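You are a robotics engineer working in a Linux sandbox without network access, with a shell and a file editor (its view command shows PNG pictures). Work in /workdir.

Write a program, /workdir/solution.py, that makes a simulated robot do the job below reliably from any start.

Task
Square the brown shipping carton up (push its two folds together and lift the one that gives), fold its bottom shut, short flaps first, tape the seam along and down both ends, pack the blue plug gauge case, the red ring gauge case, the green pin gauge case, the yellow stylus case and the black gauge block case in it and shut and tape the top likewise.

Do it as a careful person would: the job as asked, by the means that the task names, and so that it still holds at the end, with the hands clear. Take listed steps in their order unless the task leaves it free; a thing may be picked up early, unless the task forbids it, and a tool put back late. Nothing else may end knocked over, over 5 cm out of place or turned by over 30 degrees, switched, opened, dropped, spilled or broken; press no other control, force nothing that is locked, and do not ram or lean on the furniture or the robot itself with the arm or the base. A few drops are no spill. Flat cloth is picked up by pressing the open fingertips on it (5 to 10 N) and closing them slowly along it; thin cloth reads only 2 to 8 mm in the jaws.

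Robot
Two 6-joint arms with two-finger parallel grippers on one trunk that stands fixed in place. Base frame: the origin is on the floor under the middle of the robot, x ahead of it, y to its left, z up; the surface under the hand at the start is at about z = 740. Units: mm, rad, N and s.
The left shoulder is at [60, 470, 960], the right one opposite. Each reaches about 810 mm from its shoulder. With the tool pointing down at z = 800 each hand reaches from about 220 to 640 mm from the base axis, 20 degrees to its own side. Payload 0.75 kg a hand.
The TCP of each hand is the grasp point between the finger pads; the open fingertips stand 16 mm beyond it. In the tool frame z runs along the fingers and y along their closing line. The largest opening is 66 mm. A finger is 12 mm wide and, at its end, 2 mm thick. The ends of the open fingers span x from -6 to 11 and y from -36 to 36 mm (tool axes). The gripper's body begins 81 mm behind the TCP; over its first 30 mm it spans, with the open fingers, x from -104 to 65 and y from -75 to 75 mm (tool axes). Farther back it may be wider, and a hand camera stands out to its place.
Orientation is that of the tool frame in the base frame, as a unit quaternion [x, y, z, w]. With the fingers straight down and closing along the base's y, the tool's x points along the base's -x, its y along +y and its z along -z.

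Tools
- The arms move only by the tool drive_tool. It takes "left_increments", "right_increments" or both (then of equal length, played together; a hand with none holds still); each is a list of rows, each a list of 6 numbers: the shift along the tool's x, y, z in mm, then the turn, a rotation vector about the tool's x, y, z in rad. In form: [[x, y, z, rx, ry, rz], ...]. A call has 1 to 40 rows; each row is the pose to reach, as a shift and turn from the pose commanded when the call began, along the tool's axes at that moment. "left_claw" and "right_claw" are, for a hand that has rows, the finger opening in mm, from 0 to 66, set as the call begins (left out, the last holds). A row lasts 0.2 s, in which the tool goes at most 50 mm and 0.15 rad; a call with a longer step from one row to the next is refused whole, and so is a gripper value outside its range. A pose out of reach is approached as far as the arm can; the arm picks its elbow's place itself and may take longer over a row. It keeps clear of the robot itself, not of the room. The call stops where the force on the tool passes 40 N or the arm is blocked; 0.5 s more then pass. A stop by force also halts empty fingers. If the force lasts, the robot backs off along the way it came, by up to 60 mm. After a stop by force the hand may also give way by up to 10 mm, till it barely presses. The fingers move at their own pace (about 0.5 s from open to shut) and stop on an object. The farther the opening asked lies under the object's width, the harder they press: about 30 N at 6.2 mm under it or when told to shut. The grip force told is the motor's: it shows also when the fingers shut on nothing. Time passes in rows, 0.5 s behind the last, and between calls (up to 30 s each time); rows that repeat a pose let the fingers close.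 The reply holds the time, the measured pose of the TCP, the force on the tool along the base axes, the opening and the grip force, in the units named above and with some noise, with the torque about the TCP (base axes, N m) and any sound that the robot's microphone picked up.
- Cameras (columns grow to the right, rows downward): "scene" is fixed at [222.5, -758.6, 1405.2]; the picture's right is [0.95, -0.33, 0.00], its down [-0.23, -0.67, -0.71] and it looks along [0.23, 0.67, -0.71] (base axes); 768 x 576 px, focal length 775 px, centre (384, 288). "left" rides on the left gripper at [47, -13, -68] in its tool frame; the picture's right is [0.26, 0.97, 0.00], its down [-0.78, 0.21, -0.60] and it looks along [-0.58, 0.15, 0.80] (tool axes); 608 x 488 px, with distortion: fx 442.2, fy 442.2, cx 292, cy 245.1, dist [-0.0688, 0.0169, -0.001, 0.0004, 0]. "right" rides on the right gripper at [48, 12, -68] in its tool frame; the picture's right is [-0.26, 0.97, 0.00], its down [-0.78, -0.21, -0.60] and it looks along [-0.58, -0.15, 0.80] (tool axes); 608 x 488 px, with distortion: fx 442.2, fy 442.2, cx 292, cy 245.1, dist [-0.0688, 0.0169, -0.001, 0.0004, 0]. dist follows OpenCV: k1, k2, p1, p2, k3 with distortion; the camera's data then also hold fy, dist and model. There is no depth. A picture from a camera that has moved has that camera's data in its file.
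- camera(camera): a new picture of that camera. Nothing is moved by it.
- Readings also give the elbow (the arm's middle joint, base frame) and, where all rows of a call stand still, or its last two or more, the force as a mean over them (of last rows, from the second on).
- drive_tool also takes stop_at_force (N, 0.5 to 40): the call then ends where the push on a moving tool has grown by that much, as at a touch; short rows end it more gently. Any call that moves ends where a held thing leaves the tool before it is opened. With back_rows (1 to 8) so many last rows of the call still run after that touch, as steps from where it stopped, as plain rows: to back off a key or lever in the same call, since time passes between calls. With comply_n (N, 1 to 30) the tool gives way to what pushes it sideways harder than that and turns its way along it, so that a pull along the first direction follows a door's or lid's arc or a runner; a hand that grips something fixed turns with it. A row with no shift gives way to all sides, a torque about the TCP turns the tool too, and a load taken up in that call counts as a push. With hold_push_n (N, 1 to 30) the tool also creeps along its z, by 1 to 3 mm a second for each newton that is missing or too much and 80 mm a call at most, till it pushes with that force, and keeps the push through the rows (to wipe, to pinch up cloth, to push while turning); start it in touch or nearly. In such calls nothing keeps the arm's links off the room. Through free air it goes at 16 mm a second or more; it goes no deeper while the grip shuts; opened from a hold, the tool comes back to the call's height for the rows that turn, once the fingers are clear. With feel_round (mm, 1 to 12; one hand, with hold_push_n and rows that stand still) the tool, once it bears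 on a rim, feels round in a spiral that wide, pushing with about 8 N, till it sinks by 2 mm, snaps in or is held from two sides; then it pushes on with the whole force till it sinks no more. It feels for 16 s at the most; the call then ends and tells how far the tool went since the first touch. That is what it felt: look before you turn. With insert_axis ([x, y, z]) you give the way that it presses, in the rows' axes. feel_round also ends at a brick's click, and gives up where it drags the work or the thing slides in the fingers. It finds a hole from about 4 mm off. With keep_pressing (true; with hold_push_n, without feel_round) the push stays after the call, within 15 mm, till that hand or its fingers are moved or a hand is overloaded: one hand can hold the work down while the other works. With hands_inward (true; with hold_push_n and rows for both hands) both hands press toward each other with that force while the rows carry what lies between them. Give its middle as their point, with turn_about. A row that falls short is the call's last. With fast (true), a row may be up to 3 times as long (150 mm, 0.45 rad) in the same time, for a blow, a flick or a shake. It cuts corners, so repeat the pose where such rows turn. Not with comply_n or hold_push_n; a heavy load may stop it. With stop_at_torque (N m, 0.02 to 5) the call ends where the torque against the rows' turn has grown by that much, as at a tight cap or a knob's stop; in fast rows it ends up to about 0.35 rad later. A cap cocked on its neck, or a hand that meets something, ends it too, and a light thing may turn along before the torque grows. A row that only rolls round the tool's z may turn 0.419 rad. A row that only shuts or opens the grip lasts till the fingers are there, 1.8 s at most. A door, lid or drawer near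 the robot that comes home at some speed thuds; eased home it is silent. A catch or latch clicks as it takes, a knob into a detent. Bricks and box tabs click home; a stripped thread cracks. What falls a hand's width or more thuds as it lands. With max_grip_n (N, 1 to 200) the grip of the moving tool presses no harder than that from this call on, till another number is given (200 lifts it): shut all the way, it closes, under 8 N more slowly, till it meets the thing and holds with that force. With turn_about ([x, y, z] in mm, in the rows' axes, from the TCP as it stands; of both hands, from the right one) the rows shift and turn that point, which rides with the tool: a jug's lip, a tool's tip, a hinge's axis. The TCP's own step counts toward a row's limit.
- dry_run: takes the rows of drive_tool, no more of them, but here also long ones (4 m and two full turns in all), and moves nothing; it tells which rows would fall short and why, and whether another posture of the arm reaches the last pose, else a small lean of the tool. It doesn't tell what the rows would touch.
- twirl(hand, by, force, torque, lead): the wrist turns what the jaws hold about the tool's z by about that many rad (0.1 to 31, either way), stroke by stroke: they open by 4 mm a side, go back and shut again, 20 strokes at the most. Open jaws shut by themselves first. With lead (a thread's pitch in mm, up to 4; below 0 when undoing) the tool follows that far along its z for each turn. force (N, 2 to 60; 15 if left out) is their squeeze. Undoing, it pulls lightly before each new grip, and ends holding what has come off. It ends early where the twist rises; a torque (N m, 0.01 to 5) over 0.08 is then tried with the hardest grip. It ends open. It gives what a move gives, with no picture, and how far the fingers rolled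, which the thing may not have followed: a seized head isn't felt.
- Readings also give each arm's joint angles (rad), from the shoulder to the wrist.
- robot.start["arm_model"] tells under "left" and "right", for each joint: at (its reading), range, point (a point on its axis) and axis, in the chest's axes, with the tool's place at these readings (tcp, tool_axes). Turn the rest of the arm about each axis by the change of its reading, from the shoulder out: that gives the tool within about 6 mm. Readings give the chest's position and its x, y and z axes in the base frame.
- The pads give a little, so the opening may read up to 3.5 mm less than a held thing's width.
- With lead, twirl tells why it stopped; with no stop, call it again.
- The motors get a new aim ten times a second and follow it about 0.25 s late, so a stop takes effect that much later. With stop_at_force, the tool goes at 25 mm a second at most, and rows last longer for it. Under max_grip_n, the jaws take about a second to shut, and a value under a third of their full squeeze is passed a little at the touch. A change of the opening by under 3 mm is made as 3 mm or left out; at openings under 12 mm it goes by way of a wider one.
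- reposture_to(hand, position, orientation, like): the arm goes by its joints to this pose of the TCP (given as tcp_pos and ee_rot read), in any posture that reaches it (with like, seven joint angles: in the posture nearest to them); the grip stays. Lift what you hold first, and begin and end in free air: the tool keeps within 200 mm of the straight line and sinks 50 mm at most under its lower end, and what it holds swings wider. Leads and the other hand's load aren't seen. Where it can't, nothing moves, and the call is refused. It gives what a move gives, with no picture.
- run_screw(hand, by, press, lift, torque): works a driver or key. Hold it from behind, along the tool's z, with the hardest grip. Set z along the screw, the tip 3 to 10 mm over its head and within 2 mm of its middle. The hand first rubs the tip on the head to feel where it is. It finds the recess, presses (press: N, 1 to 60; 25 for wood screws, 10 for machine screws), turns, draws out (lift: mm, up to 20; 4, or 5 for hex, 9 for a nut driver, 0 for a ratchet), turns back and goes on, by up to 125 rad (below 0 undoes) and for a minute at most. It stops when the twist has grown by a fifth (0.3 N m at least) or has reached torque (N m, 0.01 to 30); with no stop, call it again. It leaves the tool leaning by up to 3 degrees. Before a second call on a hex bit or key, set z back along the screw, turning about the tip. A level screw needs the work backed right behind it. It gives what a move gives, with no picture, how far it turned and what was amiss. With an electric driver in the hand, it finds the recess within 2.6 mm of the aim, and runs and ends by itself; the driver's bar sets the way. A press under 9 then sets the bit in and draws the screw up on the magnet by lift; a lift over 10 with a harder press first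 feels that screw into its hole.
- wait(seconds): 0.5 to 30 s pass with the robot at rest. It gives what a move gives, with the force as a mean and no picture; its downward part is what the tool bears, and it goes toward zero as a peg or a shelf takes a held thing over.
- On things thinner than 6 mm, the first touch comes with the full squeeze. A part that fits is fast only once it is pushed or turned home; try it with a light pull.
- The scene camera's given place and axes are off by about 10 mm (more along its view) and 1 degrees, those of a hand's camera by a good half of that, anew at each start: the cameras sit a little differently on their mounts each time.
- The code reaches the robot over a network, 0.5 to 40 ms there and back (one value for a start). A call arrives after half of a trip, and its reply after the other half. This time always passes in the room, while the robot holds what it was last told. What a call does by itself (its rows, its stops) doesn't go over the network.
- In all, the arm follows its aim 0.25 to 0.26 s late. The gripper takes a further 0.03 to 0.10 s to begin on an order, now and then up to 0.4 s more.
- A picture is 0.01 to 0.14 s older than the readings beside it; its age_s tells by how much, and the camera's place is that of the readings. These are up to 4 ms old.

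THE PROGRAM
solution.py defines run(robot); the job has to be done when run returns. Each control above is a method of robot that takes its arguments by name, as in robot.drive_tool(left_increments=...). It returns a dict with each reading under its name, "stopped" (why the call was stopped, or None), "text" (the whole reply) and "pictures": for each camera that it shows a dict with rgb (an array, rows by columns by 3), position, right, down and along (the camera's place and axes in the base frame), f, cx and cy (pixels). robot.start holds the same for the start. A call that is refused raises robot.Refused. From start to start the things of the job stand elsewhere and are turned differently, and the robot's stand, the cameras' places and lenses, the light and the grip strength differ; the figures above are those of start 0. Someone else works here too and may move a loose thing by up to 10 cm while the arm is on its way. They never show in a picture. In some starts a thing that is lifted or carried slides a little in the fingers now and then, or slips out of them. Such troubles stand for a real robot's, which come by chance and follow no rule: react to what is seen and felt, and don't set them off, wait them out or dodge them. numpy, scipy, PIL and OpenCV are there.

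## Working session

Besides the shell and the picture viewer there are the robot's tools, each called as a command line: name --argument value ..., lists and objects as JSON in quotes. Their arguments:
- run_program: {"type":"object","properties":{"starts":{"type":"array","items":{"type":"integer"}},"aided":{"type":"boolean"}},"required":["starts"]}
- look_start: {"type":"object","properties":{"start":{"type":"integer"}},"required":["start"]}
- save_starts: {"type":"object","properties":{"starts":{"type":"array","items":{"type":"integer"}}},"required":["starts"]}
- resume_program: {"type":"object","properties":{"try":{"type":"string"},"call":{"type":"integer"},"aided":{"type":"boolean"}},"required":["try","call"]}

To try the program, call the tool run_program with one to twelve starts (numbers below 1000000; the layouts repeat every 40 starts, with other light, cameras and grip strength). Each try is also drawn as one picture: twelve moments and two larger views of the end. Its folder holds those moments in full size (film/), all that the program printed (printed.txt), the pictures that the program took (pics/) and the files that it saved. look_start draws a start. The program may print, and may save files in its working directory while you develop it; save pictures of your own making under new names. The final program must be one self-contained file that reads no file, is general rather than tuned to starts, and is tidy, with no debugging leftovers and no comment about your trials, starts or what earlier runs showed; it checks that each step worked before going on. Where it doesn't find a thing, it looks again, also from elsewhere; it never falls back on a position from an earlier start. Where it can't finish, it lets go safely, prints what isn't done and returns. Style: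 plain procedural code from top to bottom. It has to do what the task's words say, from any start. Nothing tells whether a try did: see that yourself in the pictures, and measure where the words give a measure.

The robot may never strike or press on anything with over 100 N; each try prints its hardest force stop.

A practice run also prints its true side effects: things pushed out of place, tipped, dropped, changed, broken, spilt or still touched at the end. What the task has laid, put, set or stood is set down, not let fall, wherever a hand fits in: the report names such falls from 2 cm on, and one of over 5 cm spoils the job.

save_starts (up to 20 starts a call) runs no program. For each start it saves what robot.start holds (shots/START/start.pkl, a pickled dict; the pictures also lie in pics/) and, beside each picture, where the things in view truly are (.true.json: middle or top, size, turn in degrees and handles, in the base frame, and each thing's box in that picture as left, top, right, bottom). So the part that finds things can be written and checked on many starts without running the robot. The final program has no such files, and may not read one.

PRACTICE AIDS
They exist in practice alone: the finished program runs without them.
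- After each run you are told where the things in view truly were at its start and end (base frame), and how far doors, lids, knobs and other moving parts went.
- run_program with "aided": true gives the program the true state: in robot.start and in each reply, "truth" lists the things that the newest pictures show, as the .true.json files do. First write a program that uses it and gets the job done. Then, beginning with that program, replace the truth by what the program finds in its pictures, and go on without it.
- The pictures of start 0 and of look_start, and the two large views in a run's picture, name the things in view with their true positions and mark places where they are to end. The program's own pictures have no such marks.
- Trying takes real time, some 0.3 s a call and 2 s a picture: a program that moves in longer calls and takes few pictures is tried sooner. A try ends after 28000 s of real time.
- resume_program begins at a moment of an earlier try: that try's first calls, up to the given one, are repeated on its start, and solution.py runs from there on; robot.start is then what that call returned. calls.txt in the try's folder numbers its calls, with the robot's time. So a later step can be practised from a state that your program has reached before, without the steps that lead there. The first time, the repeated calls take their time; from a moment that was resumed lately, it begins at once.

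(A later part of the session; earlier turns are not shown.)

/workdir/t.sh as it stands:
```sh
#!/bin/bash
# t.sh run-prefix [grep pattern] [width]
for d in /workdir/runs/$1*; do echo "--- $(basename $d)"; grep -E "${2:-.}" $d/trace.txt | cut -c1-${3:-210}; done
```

```bash
cd /workdir; ./t.sh 071 '!!|GAVE|FAILED|fallen|fetch \(|fetch None|nudge|heard|gun room|   \. [0-9]+ gun ' 175 | head -130
```

```text
--- 071_start507
   . 47 gun [387 -327 0] [67 91]
   . 49 gun [352 -332 -8] [91 84] [345 -332 769] y-9
   . 49 gun room 2.09
   . 58 gun [397 -376 -7] [91 91] [391 -377 769] y-8
   . 58 gun room 25.63
  !!  Trouble('the carton is not to be seen') ['stand_up:322', 'locate:78']
GAVE UP
--- 071_start524
   . 47 gun [608 -527 0] [71 95]
   . 49 gun [572 -532 -6] [91 95] [556 -537 769] y-6
   . 49 gun room 35.22
   . 58 gun [512 -578 -4] [92 97] [496 -582 769] y-5
   . 58 gun room 31.42
   . 130 gun [512 -578 -4] [91 81] [496 -582 769] y-5
   . 130 gun room 31.37
   . 156 heard rip, rip, riprip | rip | snap
   . 177 heard rip, rip, rip, ripripsnap | rip | snap
  !!  Trouble('the tape does not stick all along') ['tape_up:502', 'strip:439', 'check:29']
   . 196 gun [496 -580 -5] [90 99] [480 -585 769] y-6
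   . 196 gun room 28.57
  !!  Trouble('DROPPED on purpose') ['tape_up:497', 'take_gun:404', 'move:223', 'play:194']
   . 223 gun [491 -578 -4] [93 97] [475 -583 769] y-5
   . 223 gun room 27.93
  !!  Trouble('DROPPED on purpose') ['tape_up:498', 'hang_gun:413', 'measure_gun:389', 'move:223', 'play:194']
   . 263 fallen q0.00  | c[368 -396 1059] h[378 -419 1151] yaw85 tilt86 old
   . 265 fallen q0.41 c[520 27 853] h[571 75 797] z[44 -84 -32] | c[368 -396 1059] h[378 -419 1151] yaw85 tilt86 old
   . 267 fallen q0.19 c[518 29 844] h[571 78 790] z[45 -84 -31] | c[368 -396 1059] h[378 -419 1151] yaw85 tilt86 old
   . 269 fallen q0.03 c[488 28 792] h[563 74 771] z[24 -70 -67] | c[368 -396 1059] h[378 -419 1151] yaw85 tilt86 old
   . 271 fallen q0.01 c[488 27 793] h[563 73 771] z[23 -70 -68] | c[368 -396 1059] h[378 -419 1151] yaw85 tilt86 old
   . 273 fallen q0.02 c[487 29 794] h[563 73 772] z[20 -68 -70] | c[368 -396 1059] h[378 -419 1151] yaw85 tilt86 old
   . 277 fallen q0.00  | c[368 -396 1059] h[378 -419 1151] yaw85 tilt86 old
   . 279 fallen q0.16 c[486 103 850] h[558 98 795] z[25 -88 41] | c[368 -396 1059] h[378 -419 1151] yaw85 tilt86 old
   . 281 fallen q0.11 c[485 103 849] h[556 97 793] z[24 -89 40] | c[368 -396 1059] h[378 -419 1151] yaw85 tilt86 old
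   . 283 fallen q0.11 c[502 89 866] h[560 93 797] z[11 -99 3] | c[368 -396 1059] h[378 -419 1151] yaw85 tilt86 old
   . 285 fallen q0.06 c[491 118 844] h[559 93 790] z[-53 -79 -30] | c[368 -396 1059] h[378 -419 1151] yaw85 tilt86 old
   . 287 fallen q-0.00 c[498 89 863] h[558 93 796] z[10 -99 4] | c[368 -396 1059] h[378 -419 1151] yaw85 tilt86 old
   . 291 fallen q0.00  | c[368 -396 1059] h[378 -419 1151] yaw85 tilt86 old
   . 293 fallen q0.07 c[524 112 883] h[556 109 798] z[92 21 34] | c[368 -396 1059] h[378 -419 1151] yaw85 tilt86 old
   . 295 fallen q-0.02 c[531 112 886] h[557 107 800] z[87 42 24] | c[368 -396 1059] h[378 -419 1151] yaw85 tilt86 old
   . 297 fallen q0.00 c[683 400 1111] h[685 356 1032] z[56 72 -40] | c[368 -396 1059] h[378 -419 1151] yaw85 tilt86 old
   . 299 fallen q-0.06 c[528 113 884] h[557 107 799] z[89 35 28] | c[368 -396 1059] h[378 -419 1151] yaw85 tilt86 old
   . 301 fallen q-0.03 c[516 167 832] h[563 105 785] z[-72 -2 -69] | c[368 -396 1059] h[378 -419 1151] yaw85 tilt86 old
  !!  Trouble('the tape gun is not to be seen') ['tape_up:497', 'take_gun:401', 'grip_gun:170', 'locate_gun:104', 'seek_gun:126']
   . 315 gun None [0 0] [368 -396 1059] y85 old
   . 317 gun None [0 0] [368 -396 1059] y85 old
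   . 321 fallen q0.00  | c[368 -396 1059] h[378 -419 1151] yaw85 tilt86 old
   . 323 fallen q0.34 c[503 142 844] h[563 102 790] z[-60 -79 -10] | c[368 -396 1059] h[378 -419 1151] yaw85 tilt86 old
   . 325 fallen q0.13 c[463 171 997] h[493 150 914] z[79 61 12] | c[368 -396 1059] h[378 -419 1151] yaw85 tilt86 old
   . 327 fallen q0.08 c[453 185 1021] h[481 161 938] z[78 62 8] | c[368 -396 1059] h[378 -419 1151] yaw85 tilt86 old
   . 329 fallen q-0.00 c[528 112 885] h[556 107 799] z[89 36 27] | c[368 -396 1059] h[378 -419 1151] yaw85 tilt86 old
   . 331 fallen q-0.06 c[488 22 831] h[551 76 794] z[65 -76 2] | c[368 -396 1059] h[378 -419 1151] yaw85 tilt86 old
   . 337 fallen q0.00  | c[368 -396 1059] h[378 -419 1151] yaw85 tilt86 old
   . 339 fallen q0.14 c[505 76 875] h[553 97 802] z[84 -13 52] | c[368 -396 1059] h[378 -419 1151] yaw85 tilt86 old
   . 341 fallen q0.14 c[597 207 965] h[599 168 883] z[47 -79 39] | c[368 -396 1059] h[378 -419 1151] yaw85 tilt86 old
   . 343 fallen q0.06 c[509 71 869] h[563 86 797] z[5 -98 -17] | c[368 -396 1059] h[378 -419 1151] yaw85 tilt86 old
   . 345 fallen q0.12 c[509 68 869] h[563 85 797] z[11 -98 -14] | c[368 -396 1059] h[378 -419 1151] yaw85 tilt86 old
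   . 347 fallen q0.07 c[509 68 869] h[562 85 798] z[13 -98 -15] | c[368 -396 1059] h[378 -419 1151] yaw85 tilt86 old
   . 351 fallen q0.00  | c[368 -396 1059] h[378 -419 1151] yaw85 tilt86 old
   . 353 fallen q0.08 c[506 123 866] h[554 87 799] z[-79 7 -61] | c[368 -396 1059] h[378 -419 1151] yaw85 tilt86 old
   . 355 fallen q0.19 c[506 123 866] h[554 88 798] z[-79 6 -60] | c[368 -396 1059] h[378 -419 1151] yaw85 tilt86 old
   . 357 fallen q0.03 c[505 123 867] h[554 88 799] z[-79 7 -61] | c[368 -396 1059] h[378 -419 1151] yaw85 tilt86 old
   . 359 fallen q-0.05 c[505 122 867] h[554 87 799] z[-79 7 -60] | c[368 -396 1059] h[378 -419 1151] yaw85 tilt86 old
   . 361 fallen q0.03 c[505 122 868] h[554 86 801] z[-79 7 -61] | c[368 -396 1059] h[378 -419 1151] yaw85 tilt86 old
   . 367 fallen q0.00  | c[368 -396 1059] h[378 -419 1151] yaw85 tilt86 old
   . 369 fallen q0.00  | c[368 -396 1059] h[378 -419 1151] yaw85 tilt86 old
   . 371 fallen q0.00  | c[368 -396 1059] h[378 -419 1151] yaw85 tilt86 old
   . 373 fallen q0.00  | c[368 -396 1059] h[378 -419 1151] yaw85 tilt86 old
   . 375 fallen q0.00  | c[368 -396 1059] h[378 -419 1151] yaw85 tilt86 old
   . 377 fallen q0.01 c[246 29 1067] h[258 45 978] z[98 -15 11] | c[368 -396 1059] h[378 -419 1151] yaw85 tilt86 old
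  !!  Trouble('the tape gun is not to be seen') ['tape_up:497', 'take_gun:401', 'grip_gun:170', 'locate_gun:104', 'seek_gun:126']
GAVE UP
--- 071_start531
   . 47 gun [427 -498 0] [71 92]
   . 49 gun [392 -499 -14] [91 87] [388 -499 769] y-14
   . 49 gun room 22.34
   . 58 gun [390 -542 -13] [87 97] [387 -544 769] y-14
   . 58 gun room 20.85
   . 117 gun [389 -543 -13] [87 88] [387 -544 769] y-14
   . 117 gun room 20.06
   . 150 heard rip, rip, riprip | rip, rip | snap
  !!  Trouble('DROPPED on purpose') ['tape_up:501', 'hang_gun:413', 'measure_gun:389', 'move:223', 'play:194']
   . 174 fallen q0.00  | c[333 -259 767] h[266 -191 761] yaw-35 tilt176
   . 176 fallen q0.27 c[162 -140 761] h[246 -176 764] z[-4 0 100] | c[333 -259 767] h[266 -191 761] yaw-35 tilt176
   . 178 fallen q0.28 c[162 -139 760] h[245 -175 763] z[-3 0 100] | c[333 -259 767] h[266 -191 761] yaw-35 tilt176 old
   . 180 fallen q0.28 c[161 -138 760] h[245 -174 763] z[-4 0 100] | c[333 -259 767] h[266 -191 761] yaw-35 tilt176 old
   . 182 fallen q0.24 c[161 -138 761] h[244 -174 763] z[-2 1 100] | c[333 -259 767] h[266 -191 761] yaw-35 tilt176 old
   . 184 fallen q0.22 c[162 -139 762] h[245 -175 764] z[-1 3 100] | c[333 -259 767] h[266 -191 761] yaw-35 tilt176 old
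   . 188 fallen q0.00  | c[333 -259 767] h[266 -191 761] yaw-35 tilt176
   . 190 fallen q0.23 c[162 -139 762] h[244 -175 760] z[2 1 100] | c[333 -259 767] h[266 -191 761] yaw-35 tilt176 old
   . 192 fallen q0.28 c[198 -121 764] h[261 -186 762] z[-1 3 -100] | c[333 -259 767] h[266 -191 761] yaw-35 tilt176
   . 194 fallen q0.31 c[198 -120 764] h[261 -186 762] z[-2 1 -100] | c[333 -259 767] h[266 -191 761] yaw-35 tilt176
   . 196 fallen q0.30 c[198 -120 764] h[260 -185 763] z[-1 1 -100] | c[333 -259 767] h[266 -191 761] yaw-35 tilt176 old
   . 198 fallen q0.27 c[198 -121 764] h[261 -186 762] z[-2 2 -100] | c[333 -259 767] h[266 -191 761] yaw-35 tilt176
   . 202 fallen q0.00  | c[333 -259 767] h[266 -191 761] yaw-35 tilt176
   . 204 fallen q0.21 c[363 -203 790] h[276 -187 772] z[-2 68 73] | c[333 -259 767] h[266 -191 761] yaw-35 tilt176 old
   . 206 fallen q0.26 c[180 -147 760] h[262 -186 762] z[-3 -2 100] | c[333 -259 767] h[266 -191 761] yaw-35 tilt176
   . 208 fallen q0.29 c[181 -146 759] h[262 -186 761] z[-3 0 100] | c[333 -259 767] h[266 -191 761] yaw-35 tilt176
   . 210 fallen q0.27 c[335 -258 766] h[272 -193 761] z[-5 -13 -99] | c[333 -259 767] h[266 -191 761] yaw-35 tilt176
   . 212 fallen q0.29 c[335 -258 766] h[272 -194 760] z[-5 -14 -99] | c[333 -259 767] h[266 -191 761] yaw-35 tilt176
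   . 216 fallen q0.00  | c[333 -259 767] h[266 -191 761] yaw-35 tilt176
   . 218 fallen q0.26 c[161 -139 761] h[244 -174 759] z[-1 -7 100] | c[333 -259 767] h[266 -191 761] yaw-35 tilt176 old
   . 220 fallen q0.24 c[335 -256 764] h[271 -192 760] z[1 -6 -100] | c[333 -259 767] h[266 -191 761] yaw-35 tilt176
   . 222 fallen q0.25 c[336 -256 764] h[272 -192 761] z[2 -3 -100] | c[333 -259 767] h[266 -191 761] yaw-35 tilt176 old
   . 224 fallen q0.26 c[337 -256 764] h[272 -193 760] z[3 -4 -100] | c[333 -259 767] h[266 -191 761] yaw-35 tilt176 old
   . 226 fallen q0.24 c[336 -256 766] h[271 -192 761] z[4 -3 -100] | c[333 -259 767] h[266 -191 761] yaw-35 tilt176
   . 230 fallen q0.00  | c[333 -259 767] h[266 -191 761] yaw-35 tilt176
   . 232 fallen q0.24 c[336 -258 767] h[272 -194 759] z[-3 -15 -99] | c[333 -259 767] h[266 -191 761] yaw-35 tilt176 old
   . 234 fallen q0.27 c[198 -121 764] h[261 -186 762] z[-1 2 -100] | c[333 -259 767] h[266 -191 761] yaw-35 tilt176
   . 236 fallen q0.30 c[197 -121 766] h[261 -186 762] z[4 12 -99] | c[333 -259 767] h[266 -191 761] yaw-35 tilt176
   . 238 fallen q0.29 c[199 -121 764] h[261 -186 762] z[-2 2 -100] | c[333 -259 767] h[266 -191 761] yaw-35 tilt176 old
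   . 240 fallen q0.27 c[198 -121 764] h[261 -186 762] z[0 3 -100] | c[333 -259 767] h[266 -191 761] yaw-35 tilt176
   . 244 fallen q0.00  | c[333 -259 767] h[266 -191 761] yaw-35 tilt176
   . 246 fallen q0.27 c[156 -136 760] h[240 -171 763] z[-3 0 100] | c[333 -259 767] h[266 -191 761] yaw-35 tilt176
   . 248 fallen q0.28 c[174 -148 760] h[257 -184 761] z[-1 1 100] | c[333 -259 767] h[266 -191 761] yaw-35 tilt176
   . 250 fallen q0.29 c[174 -148 760] h[257 -184 761] z[0 2 100] | c[333 -259 767] h[266 -191 761] yaw-35 tilt176
   . 252 fallen q0.28 c[175 -148 760] h[258 -184 761] z[0 3 100] | c[333 -259 767] h[266 -191 761] yaw-35 tilt176
   . 254 fallen q0.26 c[175 -148 760] h[258 -184 761] z[-1 1 100] | c[333 -259 767] h[266 -191 761] yaw-35 tilt176
   . 258 fallen q0.00  | c[333 -259 767] h[266 -191 761] yaw-35 tilt176
   . 260 fallen q0.26 c[399 108 881] h[443 111 802] z[86 14 49] | c[333 -259 767] h[266 -191 761] yaw-35 tilt176
   . 262 fallen q0.24 c[431 36 872] h[456 82 798] z[66 51 55] | c[333 -259 767] h[266 -191 761] yaw-35 tilt176 old
   . 264 fallen q0.21 c[432 36 874] h[453 81 798] z[77 42 47] | c[333 -259 767] h[266 -191 761] yaw-35 tilt176
   . 266 fallen q0.18 c[436 37 878] h[451 81 800] z[96 13 26] | c[333 -259 767] h[266 -191 761] yaw-35 tilt176
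   . 268 fallen q0.12 c[423 -23 800] h[449 58 770] z[-7 37 93] | c[333 -259 767] h[266 -191 761] yaw-35 tilt176 old
   . 272 fallen q0.00  | c[333 -259 767] h[266 -191 761] yaw-35 tilt176
   . 274 fallen q0.24 c[379 76 859] h[442 87 795] z[-46 -68 -57] | c[333 -259 767] h[266 -191 761] yaw-35 tilt176
   . 276 fallen q0.33 c[324 -94 814] h[257 -145 780] z[-43 82 -38] | c[333 -259 767] h[266 -191 761] yaw-35 tilt176
   . 278 fallen q0.25 c[322 -97 811] h[254 -148 778] z[-43 82 -38] | c[333 -259 767] h[266 -191 761] yaw-35 tilt176
   . 280 fallen q0.26 c[379 76 858] h[441 87 794] z[-47 -67 -57] | c[333 -259 767] h[266 -191 761] yaw-35 tilt176
   . 282 fallen q0.22 c[329 -97 811] h[261 -146 779] z[-43 83 -35] | c[333 -259 767] h[266 -191 761] yaw-35 tilt176
```

```bash
cd /workdir; sed -n '/step 2 square/,$p' runs/071_start507/trace.txt | cut -c1-215 | head -60
```

```text
=== step 2 square call 58 t=114 real 145
   . 62 locate side [286 -82] [-23 1 4 -3 -2 0] q0.90 | M[282 -82 746] y-23 t-0,-0
   . 66 locate side [286 -82] [-22 1 4 -2 -2 0] q0.90 | M[282 -82 746] y-23 t-0,-0
   . 66 plan [30 -20] 24.0 0 -3
#69 approach<slide l[304 95 756] e[-1 1 -1] F[1 -2 2] w0 r[276 -210 757] e[-1 -2 0] F[1 1 3] w0   | M[282 -82 747] y-23 t-0,-0 
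#70 slide<lay_out l[303 97 749] e[-2 3 0] F[-1 3 15] w0 r[275 -211 753] e[-2 -3 4] F[-4 -6 32] w0   | M[282 -82 747] y-23 t0,-0 
#71 slide<lay_out l[255 66 749] e[-6 0 0] F[-3 6 9] w0 r[361 -219 754] e[2 2 5] F[-10 -3 17] w0   | M[311 -99 746] y2 t0,0 
#72 slide<lay_out l[260 65 808] e[-1 -2 -1] F[-1 0 -2] w0 r[361 -222 808] e[2 -1 -1] F[-1 1 -4] w0   | M[312 -100 747] y2 t-0,0 
   . 76 locate side [317 -102] [2 1 4 0 0 0] q0.91 | M[312 -100 747] y2 t-0,0
   . 76 plan [0 0] 0.0 0 -5
#79 square l[307 110 741] e[-1 2 -1] F[-2 3 9] w0 r[324 -319 741] e[-1 0 1] F[-1 -1 10] w66   | M[312 -100 747] y2 t-0,0 
#80 square l[306 93 744] e[-2 -4 2] F[-3 17 7] w0 r[327 -304 742] e[2 5 2] F[-4 -15 6] w66   | M[312 -102 747] y2 t-0,0 
#81 square l[307 93 744] e[-2 -5 2] F[-5 20 8] w0 r[327 -292 800] e[3 5 4] F[0 -14 -1] w66   | LW=23 M[313 -97 776] y2 t-0,0 
#82 square l[307 92 743] e[-1 -5 1] F[2 2 4] w0 r[324 -261 853] e[1 3 1] F[-3 -10 4] w66   | LW=46 M[312 -81 802] y2 t0,0 
#83 square l[306 95 741] e[-2 -3 -1] F[0 -4 6] w0 r[321 -215 885] e[0 3 -1] F[-2 -9 7] w66   | LW=66 M[310 -57 817] y2 t0,-0 
#84 square l[306 96 742] e[-2 -1 0] F[0 -5 6] w0 r[320 -188 896] e[0 1 -2] F[-1 -8 10] w66   | LW=76 M[309 -42 822] y1 t0,0 
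#85 square l[304 208 941] e[0 1 -1] F[0 0 -4] w14   | LW=78 M[309 -44 822] y2 t-0,0 
#86 square r[320 -33 854] e[6 -4 4] F[3 0 16] w66   | LW=135 M[307 40 800] y1 t0,-0 
#87 square l[307 208 947] e[3 1 5] F[0 -1 -2] w14 r[319 -35 850] e[6 -6 1] F[-2 -8 9] w66   | LW=135 M[307 41 800] y1 t0,0 
#88 square r[320 -193 894] e[-1 -1 -3] F[3 6 -1] w66   | LW=93 M[309 -10 823] y2 t-0,0 
#89 square r[321 -210 956] e[0 1 -1] F[0 1 -3] w66   | LW=93 M[309 -10 823] y2 t-0,0 
   . 93 locate side [311 -8] [2 93 -6 2 4 0] q0.84 | LW=93 M[309 -10 823] y2 t-0,-0
=== step 3 stand_up call 93 t=208 real 247
   . 93 place [355 -165 0] 4.77
#95 approach<stand_up r[244 -13 912] e[1 -1 0] F[-1 1 1] w60   | LW=93 M[311 -10 823] y2 t0,0 
#96 stand_up r[245 -13 911] e[3 0 -1] F[-1 -1 2] w3   | BBF=-13 LW=92 M[315 -10 824] y2 t0,0 
#97 stand_up r[436 -165 946] e[0 2 6] F[-5 -3 4] w2   | FBF=-9 LW=68 M[358 -130 872] y-1 t0,90 
#98 stand_up r[438 -167 942] e[1 0 2] F[-3 -3 -1] w30   | FBF=-9 LW=71 M[356 -134 871] y-1 t-0,90 
#99 stand_up r[436 -168 1017] e[0 -1 -3] F[-5 -5 -2] w30   | FBF=-9 LW=71 M[356 -134 871] y-1 t-0,90 
   . 103 locate flaps [367 -122] [-1 81 -11 9 3 -17] q0.49 | FBF=-9 LW=71 M[356 -134 871] y-1 t0,90
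   . 103 locate flaps [367 -122] [-1 81 -11 9 3 -17] q0.49 | FBF=-9 LW=71 M[356 -134 871] y-1 t0,90
   . 103 locate flaps [367 -122] [-1 81 -11 10 5 -2] q0.49 | FBF=-9 LW=71 M[356 -134 871] y-1 t0,90
   . 103 locate flaps [367 -122] [-1 81 -11 10 5 -2] q0.49 | FBF=-9 LW=71 M[356 -134 871] y-1 t0,90
   . 103 locate flaps [367 -122] [-1 81 -11 10 5 -2] q0.49 | FBF=-9 LW=71 M[356 -134 871] y-1 t0,90
   . 103 locate flaps [367 -122] [-1 81 -11 10 5 -2] q0.49 | FBF=-9 LW=71 M[356 -134 871] y-1 t0,90
   . 103 locate flaps [367 -122] [-1 81 -11 10 5 -2] q0.49 | FBF=-9 LW=71 M[356 -134 871] y-1 t0,90
   . 107 locate flaps [357 -126] [-1 81 17 2 0 -17] q0.47 | FBF=-9 LW=71 M[356 -134 871] y-1 t0,90
   . 107 locate flaps [357 -126] [-1 81 17 2 0 -17] q0.47 | FBF=-9 LW=71 M[356 -134 871] y-1 t0,90
   . 107 locate flaps [357 -126] [-1 81 17 2 0 -17] q0.47 | FBF=-9 LW=71 M[356 -134 871] y-1 t0,90
   . 107 locate flaps [357 -126] [-1 81 -5 3 0 -17] q0.49 | FBF=-9 LW=71 M[356 -134 871] y-1 t0,90
   . 107 locate flaps [357 -126] [-1 81 -5 3 0 -17] q0.49 | FBF=-9 LW=71 M[356 -134 871] y-1 t0,90
   . 107 locate flaps [357 -126] [-1 81 -5 3 0 -17] q0.49 | FBF=-9 LW=71 M[356 -134 871] y-1 t0,90
   . 107 locate flaps [357 -126] [-1 81 -5 3 0 -17] q0.49 | FBF=-9 LW=71 M[356 -134 871] y-1 t0,90
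   . 111 locate flaps [357 -126] [-1 81 17 0 0 -17] q0.48 | FBF=-9 LW=71 M[356 -134 871] y-1 t0,90
   . 111 locate flaps [357 -126] [-1 81 17 0 0 -17] q0.48 | FBF=-9 LW=71 M[356 -134 871] y-1 t0,90
   . 111 locate flaps [357 -126] [-1 81 17 0 0 -17] q0.48 | FBF=-9 LW=71 M[356 -134 871] y-1 t0,90
   . 111 locate flaps [357 -126] [-1 81 -5 2 0 -17] q0.50 | FBF=-9 LW=71 M[356 -134 871] y-1 t0,90
   . 111 locate flaps [357 -126] [-1 81 -8 2 0 -17] q0.51 | FBF=-9 LW=71 M[356 -134 871] y-1 t0,90
   . 111 locate flaps [357 -126] [-1 81 -8 2 0 -17] q0.51 | FBF=-9 LW=71 M[356 -134 871] y-1 t0,90
   . 111 locate flaps [357 -126] [-1 81 -8 2 0 -17] q0.51 | FBF=-9 LW=71 M[356 -134 871] y-1 t0,90
  !!  Trouble('the carton is not to be seen') ['stand_up:322', 'locate:78']
#113 draw_back<recover r[123 -222 1086] e[0 -1 0] F[-1 1 1] w66   | FBF=-9 LW=71 M[356 -134 871] y-1 t0,90 
#114 draw_back<recover r[112 -215 1146] e[0 0 0] F[2 -5 -3] w66   | FBF=-9 LW=71 M[356 -134 871] y-1 t0,90 
#116 draw_back<recover l[438 64 1084] e[0 0 0] F[1 0 1] w66   | FBF=-9 LW=71 M[356 -134 871] y-1 t0,90 
#117 draw_back<recover l[429 109 1252] e[1 1 -2] F[-4 3 -4] w66   | FBF=-9 LW=71 M[356 -134 871] y-1 t0,90 
   . 123 locate flaps [356 -148] [0 81 -4 -15 -2 12] q0.63 | FBF=-9 LW=71 M[356 -134 871] y-1 t0,90
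   . 123 locate flaps [356 -148] [0 81 -4 -15 -2 12] q0.63 | FBF=-9 LW=71 M[356 -134 871] y-1 t0,90
   . 123 locate flaps [356 -148] [0 81 -4 -15 -2 12] q0.63 | FBF=-9 LW=71 M[356 -134 871] y-1 t0,90
   . 123 locate flaps [356 -148] [0 81 -5 -3 -2 11] q0.67 | FBF=-9 LW=71 M[356 -134 871] y-1 t0,90
   . 123 locate flaps [356 -148] [0 81 -5 -3 -2 11] q0.67 | FBF=-9 LW=71 M[356 -134 871] y-1 t0,90
```

```bash
cd /workdir; F='s/\| .* M\[[^]]*\] y[-0-9]+ t[-0-9,]+//'; sed -n '/step 5 tape/,$p' runs/071_start556/trace.txt | grep -vE "locate flaps|seam|draw_back|hang_gun|measure_gun|listen|held" | sed -E "$F" | cut -c1-190 | head -75
```

```text
=== step 5 tape_up call 115 t=302 real 425
   . 117 gun [502 -576 -4] [88 87] [502 -573 769] y-4
   . 117 gun room 24.19
   . 119 again [0 2 0] 0.94
#120 grip_gun<take_gun r[402 -587 762] e[-3 -1 -1] F[1 0 2] w54    
#121 grip_gun<take_gun r[405 -585 762] e[0 1 -1] F[-3 1 2] w54    
#122 grip_gun<take_gun r[405 -585 762] e[0 1 -1] F[-3 1 1] w22    
#123 take_gun<tape_up r[478 -591 1044] e[1 1 -9] F[0 0 -6] w22    roller[616 -636 855] sw-27 rock0 rel[459 258 -68]
#124 take_gun<tape_up r[478 -591 1051] e[1 0 -2] F[-2 0 -8] w22    roller[616 -639 863] sw-26 rock1 rel[462 258 -61]
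#136 approach<strip l[395 -81 927] e[2 2 6] F[0 1 20] w65    roller[372 -418 916] sw22 rock0 rel[256 0 -7]
#137 strip<tape_up r[370 -346 991] e[-14 -165 18] F[4 -2 0] w22    roller[373 -347 992] sw22 rock-0 rel[186 -4 69]
#138 strip<tape_up r[385 -181 975] e[1 0 2] F[-4 -2 -9] w22    roller[387 -184 975] sw22 rock1 rel[22 0 52]
#143 strip<tape_up r[370 -430 910] e[0 1 0] F[5 0 -1] w23    roller[375 -457 914] sw22 rock6 rel[296 3 -9]
#144 strip<tape_up l[394 -80 968] e[1 2 -2] F[0 -1 -3] w66    roller[375 -454 914] sw21 rock6 rel[294 5 -10]
   . 144 heard rip, rip, riprip | rip, rip | snap
#156 approach<strip l[337 -86 930] e[3 2 7] F[-2 4 21] w0    roller[392 -407 919] sw22 rock5 rel[246 19 -5]
#157 strip<tape_up r[362 -344 994] e[-30 -362 105] F[4 -3 1] w22    roller[358 -364 987] sw23 rock5 rel[205 -18 63]
#158 strip<tape_up r[389 19 889] e[-3 1 0] F[-5 -6 -9] w22    roller[383 -2 885] sw22 rock5 rel[-158 -15 -38]
   . 168 lay [-60 -45] 24 12.97
#169 lay_gun<set_down r[633 -637 762] e[-2 -1 -3] F[13 -4 -1] w22    roller[636 -636 762] sw21 rock-0 rel[460 278 -162]
#170 lay_gun<set_down r[397 -588 812] e[12 -1 47] F[1 0 2] w22    roller[629 -638 770] sw-67 rock1 rel[463 271 -153]
#171 lay_gun<set_down r[387 -587 766] e[2 0 2] F[2 0 2] w22    roller[623 -637 768] sw-78 rock1 rel[462 265 -156]
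#172 release_gun<lay_gun r[384 -586 763] e[-1 1 -1] F[1 1 1] w50    
#173 release_gun<lay_gun r[378 -586 853] e[1 1 -1] F[0 1 -4] w50    
   . 181 gun [487 -577 -4] [92 93] [486 -576 769] y-4
   . 181 gun room 21.95
   . 183 again [-2 0 0] 0.94
#184 grip_gun<take_gun r[388 -586 762] e[-2 1 -1] F[2 0 2] w54    
#185 grip_gun<take_gun r[391 -588 762] e[1 0 -1] F[-3 1 2] w54    
#186 grip_gun<take_gun r[392 -588 762] e[1 0 -1] F[-4 2 0] w22    
#187 take_gun<tape_up r[461 -592 1041] e[-1 0 -12] F[0 0 -8] w22    roller[601 -637 857] sw-27 rock1 rel[463 243 -67]
#188 take_gun<tape_up r[462 -592 1048] e[-1 0 -5] F[0 0 -8] w22    roller[603 -637 865] sw-28 rock1 rel[463 245 -59]
#207 approach<strip l[334 -85 930] e[2 2 7] F[-2 4 21] w0    roller[377 -427 919] sw25 rock0 rel[267 6 -4]
#210 strip<tape_up r[373 -430 917] e[-13 -449 28] F[-1 0 -2] w0 DROPPED on purpose   gun unseen
  !!  Trouble('DROPPED on purpose') ['tape_up:502', 'strip:434', 'move:223', 'play:194']
   . 227 fallen q0.00  | c[265 -369 807] h[182 -350 851] yaw-1 tilt148
   . 229 fallen q0.42 c[98 -349 847] h[189 -347 850] z[4 -89 -45] | c[265 -369 807] h[182 -350 851] yaw-1 tilt148 old
  >> 230 right hand out of reach, approached as far as the arm can row 10 (row 10: the arm would meet the robot's body; short by 9.0 mm and 0.017 rad)
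  !!  Trouble('right hand out of reach, approached as far as the arm can') ['tape_up:497', 'take_gun:401', 'grip_gun:170', 'locate_gun:104', 'seek_gun:118', 'look:51', 'travel:332', 'move:22
   . 245 gun None [0 0] [266 -369 807] y-1
   . 247 gun None [18 30] [266 -369 807] y-1 old
   . 251 fallen q0.00  | c[266 -368 807] h[184 -350 850] yaw-1 tilt148
   . 253 fallen q0.56 c[153 -362 904] h[187 -355 820] z[92 6 38] | c[266 -368 807] h[184 -350 850] yaw-1 tilt148
   . 255 fallen q0.59 c[268 -369 805] h[191 -351 848] z[-39 36 -85] | c[266 -368 807] h[184 -350 850] yaw-1 tilt148 old
   . 257 fallen q0.47 c[268 -369 804] h[191 -352 848] z[-39 38 -84] | c[266 -369 807] h[184 -350 850] yaw-1 tilt148
   . 259 fallen q0.44 c[268 -369 805] h[191 -351 849] z[-39 37 -84] | c[267 -368 807] h[184 -350 850] yaw-1 tilt148
   . 261 fallen q0.43 c[268 -368 806] h[191 -350 849] z[-39 36 -85] | c[267 -368 807] h[184 -350 850] yaw-1 tilt148
   . 265 fallen q0.00  | c[267 -368 807] h[184 -350 850] yaw-1 tilt148
   . 267 fallen q0.57 c[269 -369 798] h[189 -351 838] z[-34 37 -86] | c[267 -368 807] h[184 -350 850] yaw-1 tilt148
   . 269 fallen q0.56 c[256 -366 807] h[180 -350 854] z[-36 54 -76] | c[267 -368 807] h[184 -350 850] yaw-1 tilt148 old
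   . 271 fallen q0.45 c[86 -374 812] h[171 -353 836] z[-31 18 93] | c[267 -368 807] h[184 -350 850] yaw-1 tilt148
   . 273 fallen q0.51 c[268 -369 804] h[190 -350 846] z[-37 37 -85] | c[267 -368 807] h[184 -350 850] yaw-1 tilt148 old
   . 275 fallen q0.40 c[100 -337 887] h[181 -351 849] z[-18 73 -66] | c[267 -368 807] h[184 -350 850] yaw-1 tilt148
   . 279 fallen q0.00  | c[267 -368 807] h[184 -350 850] yaw-1 tilt148
   . 281 fallen q0.47 c[91 -323 794] h[173 -338 829] z[-41 -14 90] | c[267 -368 807] h[184 -350 850] yaw-1 tilt148 old
   . 283 fallen q0.44 c[166 -330 865] h[202 -376 796] z[-1 -83 55] | c[267 -368 807] h[184 -350 850] yaw-1 tilt148 old
   . 285 fallen q0.51 c[163 -329 864] h[197 -378 796] z[-8 -82 56] | c[267 -368 807] h[184 -350 850] yaw-1 tilt148 old
   . 287 fallen q0.44 c[268 -368 803] h[189 -350 845] z[-37 37 -85] | c[268 -368 807] h[185 -350 850] yaw-1 tilt148
   . 289 fallen q0.40 c[112 -335 893] h[189 -350 846] z[-30 64 -71] | c[268 -368 807] h[185 -350 850] yaw-1 tilt148 old
   . 293 fallen q0.00  | c[268 -368 807] h[185 -350 850] yaw-1 tilt149
   . 295 fallen q0.60 c[125 -340 824] h[203 -366 862] z[-47 -11 88] | c[268 -368 807] h[185 -350 850] yaw-1 tilt149
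   . 297 fallen q0.45 c[117 -389 827] h[196 -350 847] z[-39 40 83] | c[268 -368 807] h[185 -350 850] yaw-1 tilt149 old
  >> 298 right hand out of reach, approached as far as the arm can row 8 (row 8: the arm would meet the robot's body; short by 5.0 mm and 0.052 rad)
  !!  Trouble('right hand out of reach, approached as far as the arm can') ['tape_up:497', 'take_gun:401', 'grip_gun:170', 'locate_gun:104', 'seek_gun:118', 'look:51', 'travel:332', 'move:22
  >> 302 right hand out of reach, approached as far as the arm can row 1 (row 1: the arm would meet the robot's body; short by 7.0 mm and 0.017 rad)
   . 314 gun None [0 0] [268 -368 807] y-1
   . 316 gun None [19 25] [268 -368 807] y-1 old
   . 320 fallen q0.00  | c[269 -368 807] h[186 -350 849] yaw-1 tilt149
   . 322 fallen q0.99 c[58 -368 786] h[-30 -361 769] z[5 98 18] | c[269 -368 807] h[186 -350 849] yaw-1 tilt149
   . 324 fallen q0.68 c[125 -340 818] h[39 -356 792] z[0 -84 54] | c[269 -368 807] h[186 -350 849] yaw-1 tilt149
   . 326 fallen q0.54 c[92 -379 815] h[176 -353 839] z[-32 21 92] | c[269 -368 807] h[186 -350 849] yaw-1 tilt149
   . 328 fallen q0.50 c[93 -382 817] h[177 -354 839] z[-32 27 91] | c[269 -368 807] h[186 -350 849] yaw-1 tilt149 old
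  >> 329 right hand out of reach, approached as far as the arm can row 6 (row 6: the arm would meet the robot's body; short by 14.0 mm and 0.157 rad)
  !!  Trouble('right hand out of reach, approached as far as the arm can') ['tape_up:497', 'take_gun:401', 'grip_gun:170', 'locate_gun:104', 'seek_gun:118', 'look:51', 'travel:332', 'move:22
  >> 333 right hand out of reach, approached as far as the arm can row 1 (row 1: the arm would meet the robot's body; short by 8.0 mm and 0.0 rad)
```

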